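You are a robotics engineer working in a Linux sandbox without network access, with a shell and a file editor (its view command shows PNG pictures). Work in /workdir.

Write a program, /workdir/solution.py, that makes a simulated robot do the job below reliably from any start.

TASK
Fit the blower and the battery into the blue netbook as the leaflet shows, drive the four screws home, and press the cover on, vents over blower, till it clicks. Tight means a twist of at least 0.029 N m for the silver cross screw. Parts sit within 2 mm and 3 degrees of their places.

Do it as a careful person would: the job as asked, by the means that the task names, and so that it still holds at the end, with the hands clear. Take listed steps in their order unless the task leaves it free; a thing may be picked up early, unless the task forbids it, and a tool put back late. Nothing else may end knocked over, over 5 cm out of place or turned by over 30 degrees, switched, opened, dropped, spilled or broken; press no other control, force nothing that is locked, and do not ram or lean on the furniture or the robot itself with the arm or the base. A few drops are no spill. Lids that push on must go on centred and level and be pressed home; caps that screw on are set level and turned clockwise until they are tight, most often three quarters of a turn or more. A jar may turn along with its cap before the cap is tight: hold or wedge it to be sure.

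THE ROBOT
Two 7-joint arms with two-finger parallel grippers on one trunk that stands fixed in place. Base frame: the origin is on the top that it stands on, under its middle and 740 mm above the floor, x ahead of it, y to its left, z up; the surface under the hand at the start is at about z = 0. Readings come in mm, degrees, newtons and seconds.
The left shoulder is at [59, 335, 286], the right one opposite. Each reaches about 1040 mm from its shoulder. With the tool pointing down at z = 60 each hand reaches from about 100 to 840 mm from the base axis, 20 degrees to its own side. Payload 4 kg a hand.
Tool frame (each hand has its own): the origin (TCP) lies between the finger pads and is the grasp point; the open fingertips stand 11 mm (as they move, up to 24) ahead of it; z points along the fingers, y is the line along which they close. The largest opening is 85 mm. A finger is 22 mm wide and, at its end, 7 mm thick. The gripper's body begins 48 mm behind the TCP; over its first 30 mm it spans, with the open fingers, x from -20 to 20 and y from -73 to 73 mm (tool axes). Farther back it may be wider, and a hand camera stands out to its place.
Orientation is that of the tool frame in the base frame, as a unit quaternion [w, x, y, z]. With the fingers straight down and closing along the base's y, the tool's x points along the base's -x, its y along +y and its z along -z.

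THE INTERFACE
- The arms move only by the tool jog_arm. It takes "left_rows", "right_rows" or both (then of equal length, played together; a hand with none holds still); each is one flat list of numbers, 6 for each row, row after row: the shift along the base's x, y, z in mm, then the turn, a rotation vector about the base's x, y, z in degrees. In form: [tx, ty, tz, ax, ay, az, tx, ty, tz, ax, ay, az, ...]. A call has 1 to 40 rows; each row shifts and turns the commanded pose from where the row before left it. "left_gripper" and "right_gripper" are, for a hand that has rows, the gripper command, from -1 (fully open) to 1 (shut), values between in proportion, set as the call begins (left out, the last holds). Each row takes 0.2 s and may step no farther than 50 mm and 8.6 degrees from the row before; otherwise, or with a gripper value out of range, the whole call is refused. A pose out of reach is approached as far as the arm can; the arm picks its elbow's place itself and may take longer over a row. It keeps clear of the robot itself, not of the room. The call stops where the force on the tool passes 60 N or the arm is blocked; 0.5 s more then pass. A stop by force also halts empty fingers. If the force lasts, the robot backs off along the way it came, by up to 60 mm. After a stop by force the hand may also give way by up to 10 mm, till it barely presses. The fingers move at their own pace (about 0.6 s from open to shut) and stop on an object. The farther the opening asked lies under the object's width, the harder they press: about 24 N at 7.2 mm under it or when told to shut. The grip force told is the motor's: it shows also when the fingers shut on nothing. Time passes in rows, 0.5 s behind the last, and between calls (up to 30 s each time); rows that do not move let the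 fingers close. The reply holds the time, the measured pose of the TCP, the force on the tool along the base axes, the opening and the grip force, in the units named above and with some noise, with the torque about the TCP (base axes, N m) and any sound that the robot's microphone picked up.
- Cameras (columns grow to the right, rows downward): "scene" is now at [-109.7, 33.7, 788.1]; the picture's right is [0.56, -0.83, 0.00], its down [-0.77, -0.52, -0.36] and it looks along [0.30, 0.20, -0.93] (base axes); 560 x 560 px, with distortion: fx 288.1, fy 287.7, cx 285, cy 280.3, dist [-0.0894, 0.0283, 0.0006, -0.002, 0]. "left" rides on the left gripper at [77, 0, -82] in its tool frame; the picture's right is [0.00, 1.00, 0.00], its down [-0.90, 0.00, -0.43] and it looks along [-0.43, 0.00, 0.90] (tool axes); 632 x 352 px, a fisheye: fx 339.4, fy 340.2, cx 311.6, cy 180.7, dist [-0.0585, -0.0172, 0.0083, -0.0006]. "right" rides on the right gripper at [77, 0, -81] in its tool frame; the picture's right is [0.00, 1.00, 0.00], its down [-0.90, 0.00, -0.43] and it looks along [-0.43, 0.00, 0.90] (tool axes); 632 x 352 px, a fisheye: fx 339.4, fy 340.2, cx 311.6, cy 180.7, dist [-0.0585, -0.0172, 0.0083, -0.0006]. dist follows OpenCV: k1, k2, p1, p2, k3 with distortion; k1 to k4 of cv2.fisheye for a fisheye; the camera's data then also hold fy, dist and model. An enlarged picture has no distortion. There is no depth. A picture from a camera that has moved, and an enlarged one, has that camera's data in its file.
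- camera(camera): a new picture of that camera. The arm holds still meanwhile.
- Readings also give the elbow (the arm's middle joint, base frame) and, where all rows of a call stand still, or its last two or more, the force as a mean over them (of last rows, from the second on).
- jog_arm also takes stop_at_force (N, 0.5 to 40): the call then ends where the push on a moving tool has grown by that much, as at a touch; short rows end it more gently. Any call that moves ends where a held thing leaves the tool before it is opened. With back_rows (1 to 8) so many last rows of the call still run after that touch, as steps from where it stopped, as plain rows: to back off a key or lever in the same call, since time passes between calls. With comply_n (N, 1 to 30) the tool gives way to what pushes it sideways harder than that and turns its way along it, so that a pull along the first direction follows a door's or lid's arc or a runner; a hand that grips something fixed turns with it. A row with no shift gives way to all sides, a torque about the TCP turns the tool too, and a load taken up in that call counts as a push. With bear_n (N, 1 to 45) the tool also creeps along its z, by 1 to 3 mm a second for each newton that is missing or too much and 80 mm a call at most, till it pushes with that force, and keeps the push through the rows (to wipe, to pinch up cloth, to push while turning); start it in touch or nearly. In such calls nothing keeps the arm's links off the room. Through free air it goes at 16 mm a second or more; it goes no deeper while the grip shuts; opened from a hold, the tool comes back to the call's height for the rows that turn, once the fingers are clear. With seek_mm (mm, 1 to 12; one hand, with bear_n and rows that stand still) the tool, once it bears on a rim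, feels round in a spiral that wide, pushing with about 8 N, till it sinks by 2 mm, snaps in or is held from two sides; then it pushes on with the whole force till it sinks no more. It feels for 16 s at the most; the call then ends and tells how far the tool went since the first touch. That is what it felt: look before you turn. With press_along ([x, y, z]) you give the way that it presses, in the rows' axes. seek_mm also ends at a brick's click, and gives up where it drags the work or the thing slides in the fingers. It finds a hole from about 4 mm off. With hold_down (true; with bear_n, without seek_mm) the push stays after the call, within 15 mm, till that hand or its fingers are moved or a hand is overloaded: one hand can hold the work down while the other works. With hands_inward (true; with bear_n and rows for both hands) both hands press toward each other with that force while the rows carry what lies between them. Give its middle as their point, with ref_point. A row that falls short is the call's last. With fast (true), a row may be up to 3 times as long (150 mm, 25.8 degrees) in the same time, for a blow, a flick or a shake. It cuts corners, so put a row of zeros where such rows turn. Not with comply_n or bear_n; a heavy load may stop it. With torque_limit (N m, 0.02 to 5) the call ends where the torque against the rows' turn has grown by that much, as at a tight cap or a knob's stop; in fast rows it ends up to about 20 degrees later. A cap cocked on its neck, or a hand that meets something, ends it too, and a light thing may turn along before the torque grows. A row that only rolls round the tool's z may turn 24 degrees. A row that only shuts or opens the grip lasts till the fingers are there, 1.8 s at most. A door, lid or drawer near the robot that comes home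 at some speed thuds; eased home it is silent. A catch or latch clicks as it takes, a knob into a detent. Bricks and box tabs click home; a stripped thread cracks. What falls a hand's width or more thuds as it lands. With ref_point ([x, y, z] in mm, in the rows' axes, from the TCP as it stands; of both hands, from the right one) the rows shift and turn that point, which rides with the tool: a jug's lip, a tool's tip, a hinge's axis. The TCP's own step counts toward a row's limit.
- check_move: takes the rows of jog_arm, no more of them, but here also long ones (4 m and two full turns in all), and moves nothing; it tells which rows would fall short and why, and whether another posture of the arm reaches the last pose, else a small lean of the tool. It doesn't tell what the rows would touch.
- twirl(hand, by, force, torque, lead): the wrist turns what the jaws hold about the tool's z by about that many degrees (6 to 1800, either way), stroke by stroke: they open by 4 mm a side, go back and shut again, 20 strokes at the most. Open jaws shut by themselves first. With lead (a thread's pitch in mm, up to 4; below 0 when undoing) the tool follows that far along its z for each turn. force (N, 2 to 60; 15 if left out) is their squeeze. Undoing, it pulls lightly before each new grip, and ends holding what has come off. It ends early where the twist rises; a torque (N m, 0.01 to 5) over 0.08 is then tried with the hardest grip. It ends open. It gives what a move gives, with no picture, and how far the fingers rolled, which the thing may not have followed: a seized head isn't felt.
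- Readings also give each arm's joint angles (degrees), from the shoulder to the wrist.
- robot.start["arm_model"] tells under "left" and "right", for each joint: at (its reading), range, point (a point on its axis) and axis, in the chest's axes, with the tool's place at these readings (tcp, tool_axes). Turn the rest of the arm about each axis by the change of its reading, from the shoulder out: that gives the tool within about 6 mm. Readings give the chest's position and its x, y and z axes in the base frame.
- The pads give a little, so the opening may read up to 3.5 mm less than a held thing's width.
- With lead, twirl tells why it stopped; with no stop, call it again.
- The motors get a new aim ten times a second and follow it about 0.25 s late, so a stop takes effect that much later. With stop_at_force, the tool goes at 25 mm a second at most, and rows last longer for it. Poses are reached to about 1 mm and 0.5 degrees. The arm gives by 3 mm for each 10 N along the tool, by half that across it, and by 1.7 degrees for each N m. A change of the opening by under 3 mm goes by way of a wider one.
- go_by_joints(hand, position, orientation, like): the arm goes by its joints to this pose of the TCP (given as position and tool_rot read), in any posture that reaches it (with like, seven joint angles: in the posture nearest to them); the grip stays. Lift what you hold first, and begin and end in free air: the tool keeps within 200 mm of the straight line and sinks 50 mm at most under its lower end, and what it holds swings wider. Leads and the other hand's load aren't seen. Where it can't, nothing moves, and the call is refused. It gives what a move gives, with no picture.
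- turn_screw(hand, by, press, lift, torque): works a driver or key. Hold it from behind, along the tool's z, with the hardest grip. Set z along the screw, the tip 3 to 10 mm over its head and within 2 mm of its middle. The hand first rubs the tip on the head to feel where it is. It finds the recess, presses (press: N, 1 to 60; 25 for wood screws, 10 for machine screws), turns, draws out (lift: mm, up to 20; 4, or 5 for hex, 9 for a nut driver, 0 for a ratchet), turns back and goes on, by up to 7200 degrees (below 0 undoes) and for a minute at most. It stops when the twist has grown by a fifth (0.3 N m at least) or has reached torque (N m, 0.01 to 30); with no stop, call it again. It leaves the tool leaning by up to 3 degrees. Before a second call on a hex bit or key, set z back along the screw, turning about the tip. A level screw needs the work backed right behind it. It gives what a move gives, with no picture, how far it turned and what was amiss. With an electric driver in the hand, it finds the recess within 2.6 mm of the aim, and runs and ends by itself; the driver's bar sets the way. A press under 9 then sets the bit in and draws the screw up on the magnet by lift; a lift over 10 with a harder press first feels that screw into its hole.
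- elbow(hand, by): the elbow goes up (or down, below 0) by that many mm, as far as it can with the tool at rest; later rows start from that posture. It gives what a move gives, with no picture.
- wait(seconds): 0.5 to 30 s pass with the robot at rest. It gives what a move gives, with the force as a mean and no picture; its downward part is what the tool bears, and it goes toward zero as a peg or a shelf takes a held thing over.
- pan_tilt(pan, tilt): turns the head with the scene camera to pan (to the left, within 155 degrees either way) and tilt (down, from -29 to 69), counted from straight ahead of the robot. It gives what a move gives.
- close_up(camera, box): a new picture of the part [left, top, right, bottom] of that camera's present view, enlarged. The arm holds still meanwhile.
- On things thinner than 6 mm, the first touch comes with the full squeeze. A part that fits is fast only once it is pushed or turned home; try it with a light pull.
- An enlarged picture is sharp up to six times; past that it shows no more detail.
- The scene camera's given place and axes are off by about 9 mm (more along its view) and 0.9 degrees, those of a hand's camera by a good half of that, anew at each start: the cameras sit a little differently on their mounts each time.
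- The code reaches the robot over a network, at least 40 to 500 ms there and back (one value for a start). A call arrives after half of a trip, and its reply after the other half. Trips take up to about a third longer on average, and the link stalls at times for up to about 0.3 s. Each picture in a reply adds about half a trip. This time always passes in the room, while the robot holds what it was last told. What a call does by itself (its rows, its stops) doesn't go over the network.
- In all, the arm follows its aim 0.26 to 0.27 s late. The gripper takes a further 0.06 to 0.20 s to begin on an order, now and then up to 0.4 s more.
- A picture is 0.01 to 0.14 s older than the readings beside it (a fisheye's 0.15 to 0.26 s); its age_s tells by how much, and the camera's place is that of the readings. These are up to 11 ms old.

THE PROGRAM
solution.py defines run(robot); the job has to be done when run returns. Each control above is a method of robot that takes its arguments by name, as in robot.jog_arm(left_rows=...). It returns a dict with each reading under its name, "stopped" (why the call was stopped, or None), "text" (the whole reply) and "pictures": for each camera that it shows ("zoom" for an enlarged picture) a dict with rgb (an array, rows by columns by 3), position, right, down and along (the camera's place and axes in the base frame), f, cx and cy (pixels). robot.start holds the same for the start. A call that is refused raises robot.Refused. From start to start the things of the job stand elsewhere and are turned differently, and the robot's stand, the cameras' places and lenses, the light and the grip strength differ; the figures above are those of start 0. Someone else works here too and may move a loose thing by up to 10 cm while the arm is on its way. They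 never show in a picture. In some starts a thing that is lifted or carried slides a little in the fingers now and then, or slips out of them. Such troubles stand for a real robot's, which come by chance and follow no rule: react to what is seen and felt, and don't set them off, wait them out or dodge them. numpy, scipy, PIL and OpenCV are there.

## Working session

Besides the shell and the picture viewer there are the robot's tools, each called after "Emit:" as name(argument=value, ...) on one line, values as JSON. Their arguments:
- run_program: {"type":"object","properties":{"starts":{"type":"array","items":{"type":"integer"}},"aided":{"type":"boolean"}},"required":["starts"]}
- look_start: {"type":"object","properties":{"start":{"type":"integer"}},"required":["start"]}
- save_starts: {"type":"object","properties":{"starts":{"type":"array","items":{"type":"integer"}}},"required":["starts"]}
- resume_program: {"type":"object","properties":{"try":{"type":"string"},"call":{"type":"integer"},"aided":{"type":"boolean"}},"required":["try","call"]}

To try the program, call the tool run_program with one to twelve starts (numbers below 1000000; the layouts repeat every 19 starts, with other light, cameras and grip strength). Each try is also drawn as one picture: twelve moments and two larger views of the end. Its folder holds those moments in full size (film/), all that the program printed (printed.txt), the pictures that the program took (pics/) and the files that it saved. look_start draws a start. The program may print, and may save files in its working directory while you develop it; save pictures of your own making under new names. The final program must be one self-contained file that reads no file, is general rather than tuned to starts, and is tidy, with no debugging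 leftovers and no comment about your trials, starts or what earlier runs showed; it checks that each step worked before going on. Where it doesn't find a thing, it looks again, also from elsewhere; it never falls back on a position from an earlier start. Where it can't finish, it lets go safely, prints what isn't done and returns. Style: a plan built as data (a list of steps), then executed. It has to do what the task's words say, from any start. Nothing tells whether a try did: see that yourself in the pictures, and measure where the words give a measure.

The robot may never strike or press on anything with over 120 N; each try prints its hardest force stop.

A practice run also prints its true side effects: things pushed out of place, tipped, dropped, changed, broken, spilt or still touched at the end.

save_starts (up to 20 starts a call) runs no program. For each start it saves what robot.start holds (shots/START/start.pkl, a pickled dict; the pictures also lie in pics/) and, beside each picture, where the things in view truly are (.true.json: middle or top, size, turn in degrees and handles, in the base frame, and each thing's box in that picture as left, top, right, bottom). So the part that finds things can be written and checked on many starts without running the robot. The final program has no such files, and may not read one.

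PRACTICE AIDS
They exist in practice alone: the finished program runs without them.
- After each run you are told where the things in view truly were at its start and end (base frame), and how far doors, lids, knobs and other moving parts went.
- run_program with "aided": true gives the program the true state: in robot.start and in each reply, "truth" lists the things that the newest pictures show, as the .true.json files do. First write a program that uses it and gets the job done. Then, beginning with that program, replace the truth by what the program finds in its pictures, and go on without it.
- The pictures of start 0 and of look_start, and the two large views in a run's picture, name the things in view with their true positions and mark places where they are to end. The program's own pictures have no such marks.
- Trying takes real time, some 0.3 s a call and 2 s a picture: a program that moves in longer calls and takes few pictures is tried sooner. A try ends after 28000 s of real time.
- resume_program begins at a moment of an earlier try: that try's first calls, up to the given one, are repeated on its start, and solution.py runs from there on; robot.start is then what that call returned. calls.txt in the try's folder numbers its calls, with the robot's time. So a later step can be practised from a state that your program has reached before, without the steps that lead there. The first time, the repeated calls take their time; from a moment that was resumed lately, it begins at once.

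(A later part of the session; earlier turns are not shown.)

```bash
cd /workdir; cat src/c_vision.py src/d_finding.py
```

```text
# ---------------------------------------------------------------- pictures

class View:
    """An enlarged picture. `mount` is the shared correction of its camera's given place and axes."""

    def __init__(self, picture, carrier, mount):
        self.rgb = picture["rgb"].astype(np.float32)
        self.f, self.centre = picture["f"], np.array([picture["cx"], picture["cy"]])
        self.carrier, self.mount, self.aim = carrier, mount, np.eye(4)
        self.aim[:3, :3] = carrier[:3, :3].T @ axes_of(picture)
        self.clear = (self.rgb.sum(-1) > 0).astype(np.uint8)
        self.clear[:2] = self.clear[-2:] = self.clear[:, :2] = self.clear[:, -2:] = 0

    @property
    def camera(self):
        return self.carrier @ frame(self.mount[:3], self.mount[3:]) @ self.aim

    def pixels(self, points):
        local = apply(inverse(self.camera), points)
        return self.centre + self.f * local[..., :2] / np.maximum(local[..., 2:], 1e-3)

    def ground(self, pixels, height):
        """Where the rays through these pixels meet the level plane at `height`."""
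        camera, offsets = self.camera, (np.asarray(pixels, float) - self.centre) / self.f
        rays = offsets @ camera[:3, :2].T + camera[:3, 2]
        return camera[:3, 3] + rays * (height - camera[2, 3]) / np.minimum(rays[..., 2:], -0.05)

    def sample(self, points):
        """The colours at a grid of points, and where they are not hidden."""
        pixels = np.clip(self.pixels(points), -9, 9999).astype(np.float32)
        return (cv2.remap(self.rgb, pixels, None, cv2.INTER_LINEAR),
                cv2.remap(self.clear, pixels, None, cv2.INTER_NEAREST) > 0)

    def hide(self, points):
        """Mark the convex body with these corners as part of the robot."""
        ahead = apply(inverse(self.camera), points)[:, 2] > 5
        if ahead.sum() > 2:
            hull = cv2.convexHull(np.clip(self.pixels(points[ahead]), -2e4, 2e4).astype(np.int32))
            cv2.fillConvexPoly(self.clear, hull, 0)


def axes_of(picture):
    left, _, right = np.linalg.svd(np.stack([picture["right"], picture["down"], picture["along"]], 1))
    return left @ right


def by_camera(views):
    return [list(own) for _, own in itertools.groupby(views, lambda view: id(view.mount))]


class Chart:
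    """Pictures laid flat on a level plane. Columns run along x, rows along y.

    Where pictures overlap the sharpest counts, but the first picture's camera goes before others.
    """

    def __init__(self, views, low, high, height, scale):
        self.low, self.scale = np.array(low[:2], float), scale
        xs, ys = (np.arange(low[i], high[i], scale) for i in (0, 1))
        self.rgb = np.zeros((len(ys), len(xs), 3), np.float32)
        self.views, self.height, self.source = views, height, np.full(self.rgb.shape[:2], -1)
        sharpness = np.zeros(self.rgb.shape[:2], np.float32)
        for index, view in enumerate(views):
            reach = view.ground(corners(*[(0, len(view.rgb))] * 2), height)[:, :2]
            (c0, r0), (c1, r1) = np.maximum(self.cell([reach.min(0), reach.max(0)]), 0).astype(int)
            grid = np.stack(np.broadcast_arrays(xs[c0:c1], ys[r0:r1, None], height), -1)
            if not grid.size:
                continue
            detail = view.f / length(grid - view.camera[:3, 3])
            sharp, view.rgb = view.rgb, cv2.GaussianBlur(view.rgb, (0, 0), max(0.3, 0.4 * scale * detail.mean()))
            colours, clear = view.sample(grid)
            view.rgb = sharp
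            detail += 100 * (view.mount is views[0].mount)
            better = clear & (detail > sharpness[r0:r1, c0:c1])
            self.rgb[r0:r1, c0:c1][better] = colours[better]
            sharpness[r0:r1, c0:c1][better] = detail[better]
            self.source[r0:r1, c0:c1][better] = index
        self.seen = sharpness > 0

    def cell(self, points):
        return (np.asarray(points, float)[..., :2] - self.low) / self.scale

    def place(self, cells):
        return self.low + np.asarray(cells, float) * self.scale

    def at(self, mask, points):
        column, row = np.moveaxis(np.clip(self.cell(points), 0, np.array(mask.shape[::-1]) - 1).astype(int), -1, 0)
        return mask[row, column]

    def filled(self, outline):
        hull = cv2.convexHull(np.round(self.cell(outline)).astype(np.int32))
        return cv2.fillConvexPoly(np.zeros(self.seen.shape, np.uint8), hull, 1) > 0

    def shadow(self, blocks):
        """The part of the chart in which these boxes show."""
        mask = np.zeros_like(self.seen)
        for index in np.unique(self.source[self.seen]):
            view, part = self.views[index], self.source == index
            for block in blocks:
                mask |= part & self.filled(view.ground(view.pixels(block.corners()), self.height))
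        return mask


def shades(rgb):
    """Brightness and two colour differences; light and colour cast only add to them."""
    red, green, blue = np.moveaxis(np.log(np.asarray(rgb, np.float32) + 10), -1, 0)
    return np.stack([(red + green + blue) / 3, blue - red, green - (red + blue) / 2], -1)


def peaks(score, spacing, count, least):
    """The highest separate peaks of a picture, as (column, row, value)."""
    score, found = score.copy(), []
    while len(found) < count and score.max() > least:
        row, column = np.unravel_index(score.argmax(), score.shape)
        found.append((column, row, score[row, column]))
        cv2.circle(score, (int(column), int(row)), int(spacing), float(least), -1)
    return found


def likely_poses(model, views, low, high, base, yaws=range(0, 360, 6), cells=32):
    """Level poses, within a rectangle of the table, at which the pictures resemble the model; the best first."""
    scale = model.radius / cells
    margin = (int(model.radius / scale) + 4) * scale
    chart = Chart(views, np.subtract(low, margin), np.add(high, margin + scale), base + model.level, scale)
    if not chart.seen.any():
        return []
    image = shades(chart.rgb)
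    image[~chart.seen] = np.median(image[chart.seen], 0)
    image = cv2.GaussianBlur(image - image.mean((0, 1)), (0, 0), 0.8)
    found = []
    for yaw in (0,) if model.round else yaws:
        paint, mask = model.painted(yaw, scale)
        mask = (mask / mask.sum()).astype(np.float32)
        paint = cv2.GaussianBlur(shades(paint), (0, 0), 0.8)
        paint -= np.einsum("ij,ijk->k", mask, paint)
        power = np.einsum("ij,ijk->", mask, paint ** 2)
        inner = np.s_[len(mask) // 2:-(len(mask) // 2), len(mask) // 2:-(len(mask) // 2)]
        spread = (cv2.filter2D((image ** 2).sum(-1), -1, mask) - (cv2.filter2D(image, -1, mask) ** 2).sum(-1))[inner]
        score = cv2.matchTemplate(image, paint * mask[..., None], cv2.TM_CCORR)
        score /= np.sqrt(power * (np.maximum(spread, 0) + 0.1 * power))
        found += [(value, flat(*(chart.place((column, row)) + margin), base, yaw))
                  for column, row, value in peaks(score, 16, 2, 0.25)]
    best = []
    for _, pose in sorted(found, key=lambda entry: -entry[0]):
        if all(apart(pose, other) > model.radius / 4 or pose[:2, 0] @ other[:2, 0] < 0.9 for other in best):
            best.append(pose)
    return best[:4]


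Match = namedtuple("Match", "view shown points pixels across found offsets")
Fit = namedtuple("Fit", "pose score shown")


def match_edges(model, pose, view, reach):
    """For each edge point that shows, the strongest fitting edge within `reach` mm across it."""
    eye = view.camera[:3, 3]
    points, shown = model.edges(apply(inverse(pose), eye))
    places, normals = apply(pose, points), model.normals @ pose[:3, :3].T
    tangents = np.cross(pose[:3, 2], normals)
    pixel = np.median(length(places - eye)) / view.f
    step = max(pixel * 0.7, reach / 12)
    count = int(np.ceil(max(reach, 2 * pixel) / step))
    offsets = np.arange(-count - 3, count + 4) * step
    lines = places[:, None] + offsets[:, None] * normals[:, None]
    samples = [view.sample(lines + side * step * tangents[:, None]) for side in (-1.5, 0, 1.5)]
    shown &= samples[1][1].all(1)
    colours = sum(sample[0] for sample in samples) / 3
    inward = cv2.filter2D(colours, -1, np.array([[0.5, 1, 0, -1, -0.5]]))[:, 2:-2]
    strength = np.where(model.contrasts.any(1)[:, None], np.sum(inward * model.contrasts[:, None], -1), length(inward))
    strength /= colours.mean((1, 2))[:, None] + 30
    middle, inner = strength[:, 1:-1], offsets[3:-3]
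    ridges = (middle >= strength[:, :-2]) & (middle >= strength[:, 2:]) & (middle > 0.07)
    best = np.argmax(ridges * np.minimum(middle, 0.6) * np.exp(-(inner / inner[-1]) ** 2), 1)
    rows = np.arange(len(best))
    a, b, c = (strength[rows, best + i] for i in range(3))
    offset = inner[best] + step * np.clip(0.5 * (c - a) / np.maximum(2 * b - a - c, 1e-6), -1, 1)
    edge = places + offset[:, None] * normals
    pixels = view.pixels(edge)
    across = unit(view.pixels(edge + tangents) - pixels)[:, ::-1] * (1, -1) * (length(edge - eye) / view.f)[:, None]
    slack = max(0.45, 1.2 * pixel)
    return Match(view, shown, points[shown], pixels[shown], across[shown] * 0.45 / slack,
                 ridges[rows, best][shown], offset[shown] / slack)


LEVEL = (10, 10, 0, 0, 0, 10)
LOOSE = (10, 10, 6, 4, 4, 10)
MOUNT_PLAY = (6, 6, 6, 0.6, 0.6, 0.6)


def measure(model, views, pose, reach, play=LEVEL, pivot=None, mount=None, seen=()):
    """Fit the model's edges to the pictures. The score is the share of edge points that agree.

    `play` is how far the pose may be off along and about the axes of `pivot`. With `mount`, that
    camera's correction is fitted too; `seen` are then the poses that the pictures show one by one.
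    """
    pivot = pose if pivot is None else pivot
    rest, play = inverse(pivot) @ pose, np.array(play, float)

    def posed(values):
        if mount is not None:
            mount[:] = values[6:] * MOUNT_PLAY
        return pivot @ frame(values[:3] * play[:3], values[3:6] * play[3:]) @ rest

    def errors(values):
        trial = posed(values)
        misses = np.concatenate([np.sum((m.view.pixels(apply(trial, m.points)) - m.pixels) * m.across, 1)[m.found]
                                 for m in matches]) / width
        return np.r_[misses / np.sqrt(1 + np.abs(misses)) / (1 + misses ** 2 / 16) ** 0.25, 0.7 * values]

    values = np.zeros(6) if mount is None else np.r_[np.zeros(6), mount / MOUNT_PLAY]
    for reach in np.geomspace(max(reach, 1), 0.8, 5):
        matches = ([match_edges(model, own, view, 1) for own, view in zip(seen, views)]
                   or [match_edges(model, posed(values), view, reach) for view in views])
        seen, width = (), reach / 3
        values = least_squares(errors, values, method="lm", diff_step=None, xtol=1e-4, max_nfev=120).x
    pose = posed(values)
    matches = [match_edges(model, pose, view, 0.8) for view in views]
    agree = np.concatenate([m.found & (np.abs(m.offsets) < 1) for m in matches])
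    return Fit(pose, agree.sum() / (len(agree) + 4), np.any([m.shown for m in matches], 0).mean())


def convincing(fit):
    return fit.score > 0.6 and fit.shown > 0.2


def fit_lying(model, views, pose, reach, play=LOOSE):
    """Fit a thing that most likely lies level at the pose's height, but may not."""
    level = measure(model, views, flat(*pose[:3, 3], yaw_of(pose)), reach)
    if model.round or level.score > 0.93:
        return level
    loose = max((measure(model, views, start, reach, play) for start in (pose, level.pose)), key=lambda fit: fit.score)
    return loose if loose.score > level.score + 0.04 else level


def search(model, views, low, high, base):
    """The best fit of the model within a rectangle of the table, or None. Each camera is asked by itself."""
    fits = []
    for own in by_camera(views):
        for rough in likely_poses(model, own, low, high, base):
            showing = [view for view in own if view.sample(apply(rough, model.points)[None])[1].mean() > 0.1]
            window = rough[:2, 3] + np.outer((-1, 1), (1, 1)) * model.radius / 16
            for pose in likely_poses(model, showing, *window, base, yaw_of(rough) + np.linspace(-4.5, 4.5, 7), 70)[:1]:
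                fits.append(fit_lying(model, showing, pose, 2 + model.radius / 25))
                if fits[-1].score > 0.75 and fits[-1].shown > 0.7:
                    return fits[-1]
    return max(filter(convincing, fits), key=lambda fit: fit.score * min(fit.shown, 0.6), default=None)


# ---------------------------------------------------------------- finding screws

Sighting = namedtuple("Sighting", "pose ring cross")
PITCH = 0.7


def fourfold(image, centre, scale):
    """How much of the pattern round this pixel, or round one close by, repeats with each quarter turn."""
    rings = np.multiply.outer(np.arange(1.2, 2.2, 0.15), np.exp(2j * np.pi * np.arange(48) / 48))
    rings = np.add.outer(corners(*[np.linspace(-0.6, 0.6, 7)] * 2) @ (1, 1j), rings).reshape(-1, 48) / scale
    samples = cv2.remap(image, np.float32(centre[0] + rings.real), np.float32(centre[1] + rings.imag), cv2.INTER_LINEAR)
    power = (np.abs(np.fft.rfft(samples.reshape(49, -1, 48)) / 48) ** 2).mean(1)
    return np.max(power[:, 4::4].sum(1) / (power[:, 2:].sum(1) + 0.012 ** 2))


def screw_heads(views, middle, radius, base, count=1):
    """Where a round head with a cross in it shows, for screws that stand at the height `base`."""
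    scale = 0.1 if radius < 20 else 0.22
    chart = Chart(views, middle[:2] - radius - 4, middle[:2] + radius + 4, base + SCREW.level, scale)
    if not chart.seen.any():
        return []
    image = cv2.GaussianBlur(shades(chart.rgb), (0, 0), max(0.7, 0.16 / scale)) * np.float32((1, 2, 4))
    slopes = (cv2.Sobel(image, -1, 1, 0) + 1j * cv2.Sobel(image, -1, 0, 1)) / (8 * scale)
    power = (np.abs(slopes) ** 2).sum(-1) + 0.05 ** 2
    weight, direction = power ** 0.25, (slopes ** 2).sum(-1) / power
    steps = np.arange(-int(4.5 / scale), int(4.5 / scale) + 1) * scale
    offsets = steps + 1j * steps[:, None]

    def gather(values, kernel):
        return cv2.filter2D(values.astype(np.float32), -1, kernel.astype(np.float32))

    rim, outward = np.exp(-((np.abs(offsets) - 3.1) / 0.5) ** 2), np.exp(2j * np.angle(offsets))
    ring = (gather(weight * direction.real, rim * outward.real)
            + gather(weight * direction.imag, rim * outward.imag)) / gather(weight, rim)
    ring *= cv2.erode(chart.seen.astype(np.uint8), np.ones((int(5 / scale),) * 2), borderValue=0)
    brass = gather(image[..., 1] < -1, np.abs(offsets) < 2.4) * scale ** 2 > 1.5
    return [Sighting(flat(*chart.place((column, row)), base), value,
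                     0 if brass[row, column] else fourfold(image[..., 0], (column, row), scale))
            for column, row, value in peaks(ring, 5 / scale, count, 0.45)]


def is_screw(head):
    return head.cross > 0.25 and (head.ring > 0.77 or head.cross > 0.75)


def screw_shows(view, pose):
    """Does a screw stand at this pose? From a slant it is its shank that stands out."""
    heads = screw_heads([view], pose[:3, 3], 4, pose[2, 3])
    shank, beside = (shades(view.sample(apply(pose, points)[None])[0][0]) for points in
                     (corners(range(-2, 3), range(-2, 3), (3,)), np.c_[disc(0, 0, 8), np.full(25, 3)]))
    return bool(heads and heads[0].ring > 0.6) or np.mean(length(shank - np.median(beside, 0)) > 0.2) > 0.2


def brightness(view, pose, points, rows):
    """The logarithm of the brightness at these points, which are in the axes of `pose`, as so many rows."""
    return np.log(view.sample(apply(pose, points).reshape(rows, -1, 3))[0].mean(-1) + 10)


def threads(view, middle, radius):
    """Poses at which stripes of the thread's pitch show along x, on a patch no wider than a shank."""
    scale, found = 0.15, []
    steps, along = np.arange(-radius - 4, radius + 4, scale), np.arange(-17, 18)[None] * scale
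    grid, window = np.stack(np.broadcast_arrays(steps, steps[:, None], 0), -1), np.cos(along * np.pi / 5.6)
    for yaw in range(0, 180, 15):
        colours, clear = view.sample(apply(flat(*middle, yaw), grid))
        fine = np.log(colours.mean(-1) + 10)
        fine -= cv2.GaussianBlur(fine, (17, 1), 0.4 / scale)
        waves = [sum(cv2.filter2D(fine, -1, window * wave(2 * np.pi * along / (PITCH * share))) ** 2 for wave in (np.sin, np.cos))
                 for share in (0.88, 0.96, 1.04)]
        purity = (np.max([cv2.blur(power, (1, 13)) for power in waves], 0) * 2 / along.size
                  / (cv2.blur(cv2.filter2D(fine ** 2, -1, window ** 2), (1, 13)) + 0.003))
        beside = np.roll(purity, int(4 / scale), 0) + np.roll(purity, -int(4 / scale), 0)
        found += [(value, flat(*middle, yaw) @ flat(steps[column], steps[row]))
                  for column, row, value in peaks((purity - beside / 2) * clear, 4 / scale, 5, 0.24)]
    best = []
    for _, pose in sorted(found, key=lambda entry: -entry[0]):
        if sum(apart(pose, other) < 4 for other in best) < 3:
            best.append(pose)
    return best[:20]


def lying_screws(view, middle, radius, base):
    """Where a thread shows with a screw's outline round it and a smooth head beside it, as level poses."""
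    fits = []
    for shank, way in itertools.product(threads(view, (*middle[:2], base + 4), radius), (0, 180)):
        fit = measure(LYING_SCREW, [view], shank @ flat(yaw=way) @ flat(2.3, 0, -4), 1.6, (1, 1, 0, 0, 0, 8))
        head = brightness(view, fit.pose, corners(np.linspace(1.8, 3.2, 8), np.linspace(-2.6, 2.6, 9), (5,)), 8)
        body = brightness(view, fit.pose, corners(np.linspace(-4.5, 0, 30), np.linspace(-1.3, 1.3, 9), (4,)), 30)
        if fit.score > 0.6 and head.std(0).mean() < 0.12 and head.mean() > body.mean() + 0.05:
            fits.append((fit.score - 2 * head.std(0).mean(), fit.pose))
    return [pose for _, pose in sorted(fits, key=lambda entry: -entry[0])]


def head_down_screw(view, head):
    """If this round thing is a bright screw that stands on its head, its flat tip over the middle: its pose."""
    base = head.pose[2, 3]
    pose = flat(*view.ground(view.pixels(apply(head.pose, (0, 0, SCREW.level))), base + 5)[:2], base)

    def rings(pose, height, *radii):
        return brightness(view, pose, np.vstack([np.c_[disc(0, 0, r), np.full(25, height)] for r in radii]), len(radii))

    def shine(pose):
        *tip, chamfer = rings(pose, SCREW.level, 0.4, 1.05, 1.65)
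        return np.min(tip) - np.ptp(tip) - np.percentile(chamfer, 70)

    rim, beside = rings(pose, 5, 2.9, 4.2)
    if head.ring < 0.7 or np.percentile(rim, 20) < np.median(beside) + 0.15:
        return None
    pose = max((pose @ flat(*shift) for shift in corners(*[np.linspace(-1.5, 1.5, 16)] * 2)), key=shine)
    return pose if shine(pose) > 0.05 else None


# ---------------------------------------------------------------- finding the screwdriver

def is_handle(rgb):
    return shades(rgb)[..., 2] > 0.6


def fallen_driver(views, low, high, base):
    """The best fit of a lying screwdriver to the patches of its handle's green within a rectangle, or None."""
    fits = []
    for own in by_camera(views):
        chart = Chart(own, np.subtract(low, 90), np.add(high, 90), base + LYING_DRIVER.level, 1)
        for outline in patches(chart, morph(morph(is_handle(chart.rgb), cv2.MORPH_OPEN, 1), cv2.MORPH_DILATE, 20), 3000, 15000):
            middle, (first, second), yaw = cv2.minAreaRect(outline)
            fits += [fit_lying(LYING_DRIVER, own, flat(*middle, base, yaw + 90 * (second > first) + way) @ flat(-ahead), 7,
                               (10, 10, 10, 0, 5, 10)) for way in (0, 180) for ahead in (8, 18, 28, 38)]
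    return max(filter(convincing, fits), key=lambda fit: fit.score, default=None)


# ---------------------------------------------------------------- the table and what stands on it

def table_pixels(chart):
    """Where the chart shows the bare green table."""
    tint = cv2.GaussianBlur(shades(chart.rgb), (0, 0), 0.8)
    greenish = chart.seen & (tint[..., 2] > 0.08) & (tint[..., 2] < 0.5)
    usual = np.median(tint[greenish], 0) if greenish.any() else np.zeros(3)
    return chart.seen & np.all(np.abs(tint - usual) < (0.9, 0.25, 0.45 * usual[2]), -1)


def balanced(views):
    """One camera's views, with their colours scaled so that the table looks as it does to the others."""
    views = list(filter(None, views))
    chart = Chart(views, (-80, -700), (600, 750), 0, 5)
    table = chart.rgb[table_pixels(chart)]
    for view in views if len(table) else ():
        view.rgb *= MAT / np.median(table, 0)
    return views


def morph(mask, operation, size):
    kernel = cv2.getStructuringElement(cv2.MORPH_ELLIPSE, (2 * int(size) + 1,) * 2)
    return cv2.morphologyEx(mask.astype(np.uint8), operation, kernel) > 0


def patches(chart, mask, least, most=np.inf):
    """The outlines, on the table, of the mask's patches whose area lies within these bounds."""
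    outlines, _ = cv2.findContours(mask.astype(np.uint8), cv2.RETR_EXTERNAL, cv2.CHAIN_APPROX_SIMPLE)
    return [chart.place(outline[:, 0]).astype(np.float32) for outline in outlines
            if least < cv2.contourArea(outline) * chart.scale ** 2 < most]


def specks(views, low, high, blocks):
    """The places of screw-sized things that lie by themselves on the table, outside these boxes."""
    chart = Chart(views, low, high, 9, 0.5)
    table = table_pixels(chart)
    other = morph(~table, cv2.MORPH_CLOSE, 2) & ~chart.shadow(blocks)
    found = []
    for outline in patches(chart, other, 9, 130):
        middle, radius = cv2.minEnclosingCircle(outline)
        if radius < 10 and chart.at(table, disc(*middle, radius + 2)).mean() > 0.7:
            found.append(np.array(middle))
    return found


def leaflet_box(chart, table, hull):
    """The leaning board whose foot is the hull's longest side that faces the robot."""
    left, right = max(zip(hull, np.roll(hull, -1, 0)), key=lambda side: (side[0] - side[1])[1] - 2.5 * np.ptp(side, 0)[0])
    along = unit(left - right)
    on_line = hull[np.abs((hull - right) @ (along[1], -along[0])) < 9] @ along - right @ along
    ends = np.array([on_line.min(), on_line.max()])
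    free = chart.at(table, right + np.outer(ends + (-14, 14), along))
    ends += max(0, 420 - np.ptp(ends)) * np.where(free, 0, (-1, 1))
    foot = flat(*right, 0, np.degrees(np.arctan2(-along[0], along[1])))
    return box(foot @ frame(turn=(0, 19, 0)), (0, 200), ends, (-100, 285))


class Terrain:
    """The cells of the table that are taken. Small patches count as low things, large ones as tall."""

    LOW, HIGH, SCALE = (-120, -1100), (900, 1200), 2

    def __init__(self, chart, taken):
        self.chart, self.tall = chart, morph(morph(taken, cv2.MORPH_OPEN, 27), cv2.MORPH_DILATE, 14)
        self.mark(taken)

    def mark(self, taken):
        self.taken = taken
        self.layers = [(self.SCALE * cv2.distanceTransform(np.uint8(~mask), cv2.DIST_L2, 5).clip(0, 999), height)
                       for mask, height in ((taken, 22), (morph(taken & self.tall, cv2.MORPH_DILATE, 6), 80))]

    def add(self, outline):
        self.mark(self.taken | self.chart.filled(outline))

    def carve(self, view):
        """Free the cells in which a picture shows the bare table."""
        bare = table_pixels(Chart([view], self.LOW, self.HIGH, 0, self.SCALE))
        self.mark(morph(self.taken & ~bare, cv2.MORPH_OPEN, 2))

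    def distance(self, points):
        return np.min([np.hypot(self.chart.at(gaps, points), np.maximum(np.asarray(points)[..., 2] - height, 0))
                       for gaps, height in self.layers], 0)


def surroundings(views, known):
    """The walls, the leaflets and whatever else stands on the table besides the `known` boxes."""
    chart = Chart(views, Terrain.LOW, Terrain.HIGH, 0, Terrain.SCALE)
    table = table_pixels(chart)
    top = np.vstack([patch for patch in patches(chart, morph(table, cv2.MORPH_OPEN, 6), 20000) if patch[:, 0].min() < 400])
    far, right, left = top[top[:, 1] > -200, 0].max(), top[:, 1].min(), top[:, 1].max()
    walls = [box(flat(), (far, 3000), (-3000, 3000), (0, 3000)), box(flat(), (-3000, 3000), (left, 3000), (0, 3000))]
    (_, r0), (c1, r1) = chart.cell([(0, right + 30), (far - 30, left - 30)]).astype(int)
    busy = np.zeros_like(table)
    busy[r0:r1, :c1] = (morph(chart.seen, cv2.MORPH_ERODE, 10) & ~table)[r0:r1, :c1]
    busy &= ~morph(chart.shadow(known), cv2.MORPH_DILATE, 4)
    tint = shades(chart.rgb) - np.median(shades(chart.rgb[table]), 0)
    paper = busy & (tint[..., 0] > 0) & (np.abs(tint[..., 1]) < 0.35)
    leaflets = []
    for outline in patches(chart, morph(morph(paper, cv2.MORPH_CLOSE, 2), cv2.MORPH_OPEN, 1), 20000):
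        hull = cv2.convexHull(outline)[:, 0]
        if hull[:, 0].min() > 200:
            leaflets.append(leaflet_box(chart, table, hull))
            busy &= ~morph(chart.filled(hull), cv2.MORPH_DILATE, 5)
    return {"walls": walls, "leaflets": leaflets, "clutter": [Terrain(chart, morph(busy, cv2.MORPH_OPEN, 2))]}
```

```bash
cd /workdir; for s in 102 116; do ls -la runs/045_start$s; tail -5 runs/045_start$s/trace.txt | cut -c1-220; tail -3 runs/045_start$s/calls.txt | cut -c1-200; done; for s in 101 103 104 107 109 110 111 115 119; do echo == $s; grep -E "TROUBLE|CRASH|END" runs/045_start$s/trace.txt | cut -c1-260 | head -30; done
```

```text
total 1232
drwxr-xr-x   4 agent agent    4096 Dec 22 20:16 .
drwxr-xr-x 134 agent agent    4096 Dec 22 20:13 ..
-rw-r--r--   1 agent agent    1158 Jan  1  1970 calls.txt
drwxr-xr-x   2 agent agent    4096 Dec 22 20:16 film
-rw-r--r--   1 agent agent 1098097 Jan  1  1970 film.png
drwxr-xr-x   2 agent agent    4096 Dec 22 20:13 pics
-rw-r--r--   1 agent agent       0 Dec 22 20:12 printed.txt
-rw-r--r--   1 agent agent  131778 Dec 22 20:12 solution.py
-rw-r--r--   1 agent agent    1380 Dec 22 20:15 trace.txt
[58 p26 t80]   search NETBOOK [p0 p1 p2 p3 p4 p5] -> Fit([285.1, 300.5, 0.0, -89.9, 0.0] 0.91 0.97)
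[58 p26 t80]   search BLOWER [p0 p1 p2 p3 p4 p5] -> Fit([274.8, -61.3, 0.0, -69.0, 0.0] 0.94 0.95)
[58 p26 t80]   search BATTERY [p0 p1 p2 p3 p4 p5] -> Fit([292.9, 94.4, 12.0, 3.3, 0.0] 0.94 0.95)
[58 p26 t80]   search COVER [p0 p1 p2 p3 p4 p5] -> Fit([144.0, 627.2, 9.8, 57.9, 0.5] 0.99 0.94)
[58 p26 t80]   search FOOT [p0 p1 p2 p3 p4 p5] -> Fit([381.1, -15.4, 0.0, -2.5, 0.0] 0.98 0.92)
56 79.2 s go_by_joints
57 80.4 s wait
58 80.6 s close_up
total 1244
drwxr-xr-x   4 agent agent    4096 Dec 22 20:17 .
drwxr-xr-x 134 agent agent    4096 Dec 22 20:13 ..
-rw-r--r--   1 agent agent    1135 Jan  1  1970 calls.txt
drwxr-xr-x   2 agent agent    4096 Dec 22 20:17 film
-rw-r--r--   1 agent agent 1112640 Jan  1  1970 film.png
drwxr-xr-x   2 agent agent    4096 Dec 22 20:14 pics
-rw-r--r--   1 agent agent       0 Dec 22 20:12 printed.txt
-rw-r--r--   1 agent agent  131778 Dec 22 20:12 solution.py
-rw-r--r--   1 agent agent    1375 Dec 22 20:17 trace.txt
[57 p26 t75]   search NETBOOK [p0 p1 p2 p3 p4 p5] -> Fit([235.0, 250.1, 0.0, -90.0, 0.0] 0.93 0.97)
[57 p26 t75]   search BLOWER [p0 p1 p2 p3 p4 p5] -> Fit([225.1, -67.7, 0.0, -92.3, 0.0] 0.96 0.95)
[57 p26 t75]   search BATTERY [p0 p1 p2 p3 p4 p5] -> Fit([220.7, 35.0, 12.0, -7.9, 0.0] 0.93 0.95)
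[57 p26 t75]   search COVER [p0 p1 p2 p3 p4 p5] -> Fit([203.2, 566.5, 23.3, -3.5, 1.1] 1.00 0.93)
[57 p26 t75]   search FOOT [p0 p1 p2 p3 p4 p5] -> Fit([332.4, -88.6, 0.0, 0.8, 0.0] 0.97 0.94)
55 73.8 s go_by_joints
56 74.9 s wait
57 75.1 s close_up
== 101
[396 p80 t807] TROUBLE Trouble('the screw is not under the screwdriver') at aim_at_screw < drive_screw
[841 p143 t1773] TROUBLE Trouble("the screw doesn't get tight") at drive_screw
[910 p157 t1899] TROUBLE Trouble('the screwdriver could not be gripped') at pick < take_driver < drive_screw
[972 p168 t2036] TROUBLE Trouble('the screwdriver has slid in the fingers') at drive_screw
[1115 p215 t2303] TROUBLE Trouble('the screwdriver is not in its foot') at check_foot < stow_driver < put_away < recover
[1284 p288 t2625] TROUBLE Trouble("the screwdriver's foot is not in sight") at locate < stow_driver < retrieve_driver
[1418 p357 t2865] TROUBLE Trouble("the screwdriver's foot is not in sight") at locate < stow_driver < put_away < recover
[1552 p426 t3119] TROUBLE Trouble("the screwdriver's foot is not in sight") at locate < stow_driver < put_away < recover
[1646 p474 t3277] TROUBLE Trouble('the right arm was stopped: stopped (right hand): the held thing left the tool; the commanded pose is now the measured one') at hop < travel < park < park < survey < locate < stow_driver < put_away < recover
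[1836 p567 t3624] TROUBLE Trouble("the screwdriver's foot is not in sight") at locate < stow_driver < retrieve_driver
[1970 p636 t3860] TROUBLE Trouble("the screwdriver's foot is not in sight") at locate < stow_driver < put_away < recover
[2104 p705 t4091] TROUBLE Trouble("the screwdriver's foot is not in sight") at locate < stow_driver < put_away < recover
[2238 p774 t4316] TROUBLE Trouble("the screwdriver's foot is not in sight") at locate < stow_driver < put_away < recover
[2372 p843 t4549] TROUBLE Trouble("the screwdriver's foot is not in sight") at locate < stow_driver < put_away < recover
[2429 p869 t4653] TROUBLE Trouble('the screwdriver is not in its foot') at check_foot < stow_driver < put_away < recover
[2804 p925 t5523] END wall 6284 cpu 517 {'go_by_joints': (1076, 1949), 'pan_tilt': (31, 38), 'camera': (31, 34), 'close_up': (925, 1125), 'wait': (352, 373), 'jog_arm': (389, 2041)}
== 103
[126 p38 t244] TROUBLE Trouble('the held thing slipped out of the fingers') at command < _cmded < hop < nudge < settle < hold_at < feel < ease_in < fit_part
[142 p40 t270] TROUBLE Trouble('the held thing slipped out of the fingers') at command < _cmded < hop < travel < approach < carry < bring < fit_part
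[184 p46 t363] TROUBLE Trouble('the held thing slipped out of the fingers') at command < _cmded < hop < travel < approach < carry < set_screw
[303 p64 t592] TROUBLE Trouble('a screw is not where it was') at locate_screw < sight < pick < set_screw
[315 p67 t613] TROUBLE Trouble('a screw is not where it was') at locate_screw < sight < pick < set_screw
[501 p103 t990] TROUBLE Trouble('the held thing slipped out of the fingers') at command < _cmded < jog < _jogged < touch < feel < set_screw
[524 p110 t1020] TROUBLE Trouble('a screw is not where it was') at locate_screw < sight < pick < stand_stray
[985 p181 t1974] TROUBLE Trouble('the screwdriver has slid in the fingers') at drive_screw
[1430 p247 t2961] END wall 3603 cpu 197 {'go_by_joints': (623, 908), 'pan_tilt': (1, 1), 'camera': (1, 1), 'close_up': (247, 342), 'wait': (220, 599), 'jog_arm': (338, 1344)}
== 104
[624 p126 t1220] TROUBLE Trouble("the screw doesn't get tight") at drive_screw
[665 p132 t1301] TROUBLE Trouble('the held thing slipped out of the fingers') at command < _cmded < hop < travel < approach < drive_screw
[668 p133 t1305] TROUBLE OutOfReach('the screwdriver is out of reach') at move_aside < pick < retrieve_driver
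[673 p134 t1312] TROUBLE OutOfReach('the screwdriver is out of reach') at move_aside < pick < retrieve_driver
[678 p135 t1320] TROUBLE OutOfReach('the screwdriver is out of reach') at move_aside < pick < retrieve_driver
[683 p136 t1328] TROUBLE OutOfReach('the screwdriver is out of reach') at move_aside < pick < retrieve_driver
[688 p137 t1336] TROUBLE OutOfReach('the screwdriver is out of reach') at move_aside < pick < retrieve_driver
[693 p138 t1372] TROUBLE OutOfReach('the screwdriver is out of reach') at move_aside < pick < retrieve_driver
[698 p139 t1380] TROUBLE OutOfReach('the screwdriver is out of reach') at move_aside < pick < retrieve_driver
[703 p140 t1387] TROUBLE OutOfReach('the screwdriver is out of reach') at move_aside < pick < retrieve_driver
[708 p141 t1396] TROUBLE OutOfReach('the screwdriver is out of reach') at move_aside < pick < retrieve_driver
[713 p142 t1403] TROUBLE OutOfReach('the screwdriver is out of reach') at move_aside < pick < retrieve_driver
[720 p142 t1418] END wall 2089 cpu 142 {'go_by_joints': (287, 381), 'pan_tilt': (2, 1), 'camera': (2, 2), 'close_up': (142, 569), 'wait': (103, 97), 'jog_arm': (184, 672)}
== 107
[193 p36 t321] TROUBLE Trouble('the held thing slipped out of the fingers') at command < _cmded < hop < travel < approach < carry < set_screw
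[353 p56 t619] TROUBLE Trouble('the held thing slipped out of the fingers') at command < _cmded < hop < travel < approach < carry < set_screw
[560 p86 t956] TROUBLE Trouble('the screwdriver has slid in the fingers') at drive_screw
[1000 p155 t1878] TROUBLE Trouble('the screwdriver has slid in the fingers') at drive_screw
[1214 p187 t2338] END wall 2911 cpu 136 {'go_by_joints': (538, 734), 'pan_tilt': (1, 0), 'camera': (1, 1), 'close_up': (187, 222), 'wait': (166, 140), 'jog_arm': (321, 1596)}
== 109
[129 p36 t241] TROUBLE Trouble('the held thing slipped out of the fingers') at command < _cmded < hop < travel < approach < carry < set_screw
[202 p47 t359] TROUBLE Trouble('the screw 6 could not be gripped') at pick < move_aside < pick < stand_stray
[213 p50 t373] TROUBLE Trouble('a screw is not where it was') at locate_screw < stand_stray
[267 p55 t479] TROUBLE Trouble("the screw 5 doesn't rest as it seemed to") at pick < set_screw
[297 p58 t537] TROUBLE Trouble("the screw 5 doesn't rest as it seemed to") at pick < set_screw
[545 p97 t957] TROUBLE Trouble('the screwdriver has slid in the fingers') at drive_screw
[714 p125 t1280] TROUBLE Trouble('the screwdriver has slid in the fingers') at drive_screw
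[748 p131 t1339] TROUBLE Trouble('the held thing slipped out of the fingers') at command < _cmded < hop < travel < approach < drive_screw
[916 p208 t1622] TROUBLE Trouble("the screwdriver's foot is not in sight") at locate < stow_driver < retrieve_driver
[1047 p277 t1841] TROUBLE Trouble("the screwdriver's foot is not in sight") at locate < stow_driver < put_away < recover
[1178 p346 t2058] TROUBLE Trouble("the screwdriver's foot is not in sight") at locate < stow_driver < put_away < recover
[1309 p415 t2267] TROUBLE Trouble("the screwdriver's foot is not in sight") at locate < stow_driver < put_away < recover
[1441 p484 t2495] TROUBLE Trouble("the screwdriver's foot is not in sight") at locate < stow_driver < put_away < recover
[1572 p553 t2708] TROUBLE Trouble("the screwdriver's foot is not in sight") at locate < stow_driver < put_away < recover
[1717 p623 t2979] TROUBLE Trouble('the screwdriver is not in its foot') at check_foot < stow_driver < put_away < recover
[1847 p692 t3194] TROUBLE Trouble('the screwdriver is not in sight') at locate < sight < pick < retrieve_driver
[1977 p761 t3406] TROUBLE Trouble('the screwdriver is not in sight') at locate < sight < pick < retrieve_driver
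[2107 p830 t3618] TROUBLE Trouble('the screwdriver is not in sight') at locate < sight < pick < retrieve_driver
[2237 p899 t3835] TROUBLE Trouble('the screwdriver is not in sight') at locate < sight < pick < retrieve_driver
[2367 p968 t4044] TROUBLE Trouble('the screwdriver is not in sight') at locate < sight < pick < retrieve_driver
[2497 p1037 t4253] TROUBLE Trouble('the screwdriver is not in sight') at locate < sight < pick < retrieve_driver
[2627 p1106 t4467] TROUBLE Trouble('the screwdriver is not in sight') at locate < sight < pick < retrieve_driver
[2757 p1175 t4681] TROUBLE Trouble('the screwdriver is not in sight') at locate < sight < pick < retrieve_driver
[2887 p1244 t4894] TROUBLE Trouble('the screwdriver is not in sight') at locate < sight < pick < retrieve_driver
[2889 p1244 t4900] END wall 5605 cpu 718 {'go_by_joints': (1019, 2309), 'pan_tilt': (49, 58), 'camera': (49, 52), 'close_up': (1244, 1395), 'wait': (343, 314), 'jog_arm': (185, 540)}
== 110
[741 p124 t1514] TROUBLE Trouble("the right arm can't get to [251. 367. 150.]") at glide < hop < hop < nudge < settle < hold_at < gauge_driver < drive_screw
[742 p124 t1516] TROUBLE Trouble("the right arm can't get to [236. 358. 188.]") at glide < hop < nudge < lift < recover
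[786 p131 t1600] TROUBLE Trouble("the right arm can't get to [250. 367. 150.]") at glide < hop < hop < nudge < settle < hold_at < gauge_driver < drive_screw
[787 p131 t1603] TROUBLE Trouble("the right arm can't get to [232. 357. 188.]") at glide < hop < nudge < lift < recover
[829 p138 t1688] TROUBLE Trouble("the right arm can't get to [250. 367. 150.]") at glide < hop < hop < nudge < settle < hold_at < gauge_driver < drive_screw
[830 p138 t1690] TROUBLE Trouble("the right arm can't get to [232. 357. 188.]") at glide < hop < nudge < lift < recover
[869 p145 t1767] TROUBLE Trouble("the right arm can't get to [250. 366. 149.]") at glide < hop < hop < nudge < settle < hold_at < gauge_driver < drive_screw
[870 p145 t1769] TROUBLE Trouble("the right arm can't get to [236. 359. 186.]") at glide < hop < nudge < lift < recover
[913 p152 t1854] TROUBLE Trouble("the right arm can't get to [250. 367. 150.]") at glide < hop < hop < nudge < settle < hold_at < gauge_driver < drive_screw
[914 p152 t1856] TROUBLE Trouble("the right arm can't get to [236. 358. 186.]") at glide < hop < nudge < lift < recover
[953 p159 t1933] TROUBLE Trouble("the right arm can't get to [251. 367. 149.]") at glide < hop < hop < nudge < settle < hold_at < gauge_driver < drive_screw
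[954 p159 t1935] TROUBLE Trouble("the right arm can't get to [233. 357. 186.]") at glide < hop < nudge < lift < recover
[994 p166 t2022] TROUBLE Trouble("the right arm can't get to [250. 367. 149.]") at glide < hop < hop < nudge < settle < hold_at < gauge_driver < drive_screw
[995 p166 t2024] TROUBLE Trouble("the right arm can't get to [235. 357. 186.]") at glide < hop < nudge < lift < recover
[1036 p173 t2100] TROUBLE Trouble("the right arm can't get to [250. 367. 150.]") at glide < hop < hop < nudge < settle < hold_at < gauge_driver < drive_screw
[1037 p173 t2102] TROUBLE Trouble("the right arm can't get to [232. 358. 188.]") at glide < hop < nudge < lift < recover
[1058 p176 t2145] END wall 2726 cpu 122 {'go_by_joints': (460, 678), 'pan_tilt': (1, 1), 'camera': (1, 1), 'close_up': (176, 221), 'wait': (155, 138), 'jog_arm': (265, 1350)}
== 111
[885 p148 t2038] END wall 2675 cpu 109 {'go_by_joints': (370, 549), 'pan_tilt': (1, 1), 'camera': (1, 1), 'close_up': (148, 199), 'wait': (127, 127), 'jog_arm': (238, 1479)}
== 115
[73 p30 t103] TROUBLE Trouble('a screw is not where it was') at locate_screw < sight < pick < move_aside < pick < bring < fit_part
[176 p50 t324] TROUBLE Trouble('a screw is not where it was') at locate_screw < sight < pick < set_screw
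[188 p55 t345] TROUBLE Trouble('the right arm has no free way') at travel < face < face < comb < follow_leads
[188 p55 t345] TROUBLE Trouble('the right arm has no free way') at travel < face < face < comb < follow_leads
[205 p60 t409] TROUBLE Trouble('the right arm has no free way') at travel < face < face < comb < follow_leads
[530 p124 t1025] TROUBLE Trouble('the screw is not under the screwdriver') at aim_at_screw < drive_screw
[561 p130 t1082] TROUBLE Trouble("the screw doesn't stand in its hole") at check_hole < drive_screw
[611 p139 t1181] TROUBLE Trouble("the screw 8 doesn't rest as it seemed to") at pick < set_screw
[1102 p210 t2258] END wall 3073 cpu 254 {'go_by_joints': (462, 1092), 'pan_tilt': (1, 1), 'camera': (1, 1), 'close_up': (210, 269), 'wait': (174, 164), 'jog_arm': (254, 1064)}
== 119
[529 p100 t969] TROUBLE Trouble('the screwdriver has slid in the fingers') at drive_screw
[922 p159 t1746] END wall 2485 cpu 108 {'go_by_joints': (372, 428), 'pan_tilt': (1, 1), 'camera': (1, 1), 'close_up': (159, 178), 'wait': (138, 114), 'jog_arm': (251, 1450)}
```

```bash
cat /sys/fs/cgroup/memory.events /sys/fs/cgroup/memory.max /sys/fs/cgroup/memory.peak 2>&1; free -m; nproc; dmesg 2>&1 | tail -5; ps aux | head -20; cat /workdir/dev/off.py; cat /workdir/dev/v.py
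```

```text
cat: /sys/fs/cgroup/memory.events: No such file or directory
cat: /sys/fs/cgroup/memory.max: No such file or directory
cat: /sys/fs/cgroup/memory.peak: No such file or directory
               total        used        free      shared  buff/cache   available
Mem:            3984         313        3745          13         100        3671
Swap:              0           0           0
2
bash: line 203: dmesg: command not found
USER       PID %CPU %MEM    VSZ   RSS TTY      STAT START   TIME COMMAND
root         1  0.5  0.3  67092 14740 ?        S<Ll 12:20   3:22 /process_api --firecracker-init --addr 0.0.0.0:2024 --max-ws-buffer-size 32768 --block-local-connections --log-vsock-port 5002 --control-vsock-port 5001 --listen-vsock-port 2024 --tcp-readiness-only --auth-required
root         2  0.0  0.0      0     0 ?        S    12:20   0:00 [kthreadd]
root         3  0.0  0.0      0     0 ?        S    12:20   0:00 [pool_workqueue_release]
root         4  0.0  0.0      0     0 ?        I<   12:20   0:00 [kworker/R-rcu_gp]
root         5  0.0  0.0      0     0 ?        I<   12:20   0:00 [kworker/R-sync_wq]
root         6  0.0  0.0      0     0 ?        I<   12:20   0:00 [kworker/R-kvfree_rcu_reclaim]
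root         7  0.0  0.0      0     0 ?        I<   12:20   0:00 [kworker/R-slub_flushwq]
root         8  0.0  0.0      0     0 ?        I<   12:20   0:00 [kworker/R-netns]
root        10  0.0  0.0      0     0 ?        I<   12:20   0:00 [kworker/0:0H-kblockd]
root        13  0.0  0.0      0     0 ?        I<   12:20   0:00 [kworker/R-mm_percpu_wq]
root        14  0.0  0.0      0     0 ?        S    12:20   0:00 [ksoftirqd/0]
root        15  0.0  0.0      0     0 ?        I    12:20   0:08 [rcu_preempt]
root        16  0.0  0.0      0     0 ?        S    12:20   0:00 [rcu_exp_par_gp_kthread_worker/0]
root        17  0.0  0.0      0     0 ?        S    12:20   0:00 [rcu_exp_gp_kthread_worker]
root        18  0.0  0.0      0     0 ?        S    12:20   0:00 [migration/0]
root        19  0.0  0.0      0     0 ?        I<   12:20   0:00 [kworker/R-vmap_drain]
root        20  0.0  0.0      0     0 ?        I<   12:20   0:00 [kworker/R-vmap_drain_helpers]
root        21  0.0  0.0      0     0 ?        S    12:20   0:00 [cpuhp/0]
root        22  0.0  0.0      0     0 ?        S    12:20   0:00 [cpuhp/1]
from v import *
import types,re
_h=open('/workdir/dev/hooks.py').read()
import pickle as _pk
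_Fitter=Fitter
exec(_h[_h.index('SHAPES={'):_h.index('def snapshot')]); exec(_h[_h.index('def _unbox'):_h.index('STATES={}')])
class Rob:
    Refused=RuntimeError
def offline(run,step):
    S=pickle.load(open(f'/workdir/runs/{run}/states.pkl','rb'))[step]
    L,C=pickle.load(open(f'/workdir/runs/{run}/log.pkl','rb'))
    return restore(Rob(),S,[c[2] for c in C[:S['call']] if 'left_position' in c[2]][-1] if S['call'] else S['start'])
def why(f,hand,pose,opening,touching):
    q,sp=hand.linkage.solve(pose,0); room=dict(f.room); out={}
    for k,v in room.items():
        f.room.clear(); f.room[k]=v; out[k]=round(float(hand.clearance(q,opening,touching=touching,alone=True)[0]))
    f.room.clear(); base=hand.clearance(q,opening,alone=True)[0]; f.room.update(room)
    return q[0].round(),sp.round(),round(base),{k:v for k,v in out.items() if v<min(8,base-1)}
import sys,pickle,glob,numpy as np,cv2,time
from PIL import Image,ImageDraw
for f in sorted(glob.glob('/workdir/src/[a-y]_*.py')): exec(compile(open(f).read(),f,'exec'))
np.set_printoptions(precision=2,suppress=True,linewidth=170)
def qpose(p,q):
    T=np.eye(4); T[:3,:3]=Rotation.from_quat([q[1],q[2],q[3],q[0]]).as_matrix(); T[:3,3]=p; return T
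MOUNT={'left':np.zeros(6),'right':np.zeros(6),'scene':np.zeros(6)}
def oldview(p):
    if p['cam']=='scene':
        c=np.eye(4); c[:3,3]=p['position']; return View(p,c,MOUNT['scene'])
    T=qpose(p['tcp'],p['quat']); v=View(p,T@flat(77.2,0,-81.4),MOUNT[p['cam']]); v.tool=T; return v
def load(r): return pickle.load(open(f'/workdir/runs/{r}_start3/log.pkl','rb'))
def overlay(view,model,pose,size=None,reach=0.8,text=''):
    im=(255*(view.rgb/255)**0.7); im[view.clear==0]*=(1,0.6,0.6); k=2
    I=Image.fromarray(im.astype(np.uint8)).resize((im.shape[1]*k,)*2,Image.BICUBIC); d=ImageDraw.Draw(I)
    if model is not None:
      m=match_edges(model,pose,view,reach)
      for u,f,o in zip(view.pixels(apply(pose,m.points)),m.found,m.offsets):
        x,y=(u+0.5)*k; d.ellipse([x-2,y-2,x+2,y+2],fill=(0,255,0) if f and abs(o)<1 else (255,0,0))
    if size: I=I.resize((size,size),Image.LANCZOS)
    ImageDraw.Draw(I).text((3,3),text,fill=(255,255,0))
    return I
def sheet(ims,n,path='/tmp/a.png'):
    w,h=ims[0].size; W=Image.new('RGB',(w*n,h*((len(ims)+n-1)//n)))
    for k,I in enumerate(ims): W.paste(I,((k%n)*w,(k//n)*h))
    W.save(path)
def show(T): return np.r_[T[:3,3],yaw_of(T),tilt_of(T)]
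class Lazy:
    def __init__(s,L,mounts): s.L,s.mounts=L,mounts
    def __len__(s): return len(s.L)
    def __getitem__(s,i):
        if isinstance(i,slice): return [s[k] for k in range(len(s.L))[i]]
        d=s.L[i]; v=View.__new__(View); v.__dict__.update(d); v.index=i
        v.rgb=cv2.imdecode(np.frombuffer(d['rgb'],np.uint8),1).astype(np.float32); v.clear=cv2.imdecode(np.frombuffer(d['clear'],np.uint8),0)
        if s.mounts is not None: v.mount=s.mounts[d['cam']]
        return v
def loadlog(run,mounts=None):
    L,C=pickle.load(open(glob.glob(f'/workdir/runs/{run}')[0]+'/log.pkl','rb')); return Lazy(L,mounts),C
def truth_of(V,name):
    T=[]
    for v in V:
        for t in v.truth or []:
            if t['name']==name and not any(np.linalg.norm(np.subtract(t['centre'],u['centre']))<3 for u in T): T.append(t)
    return T
```

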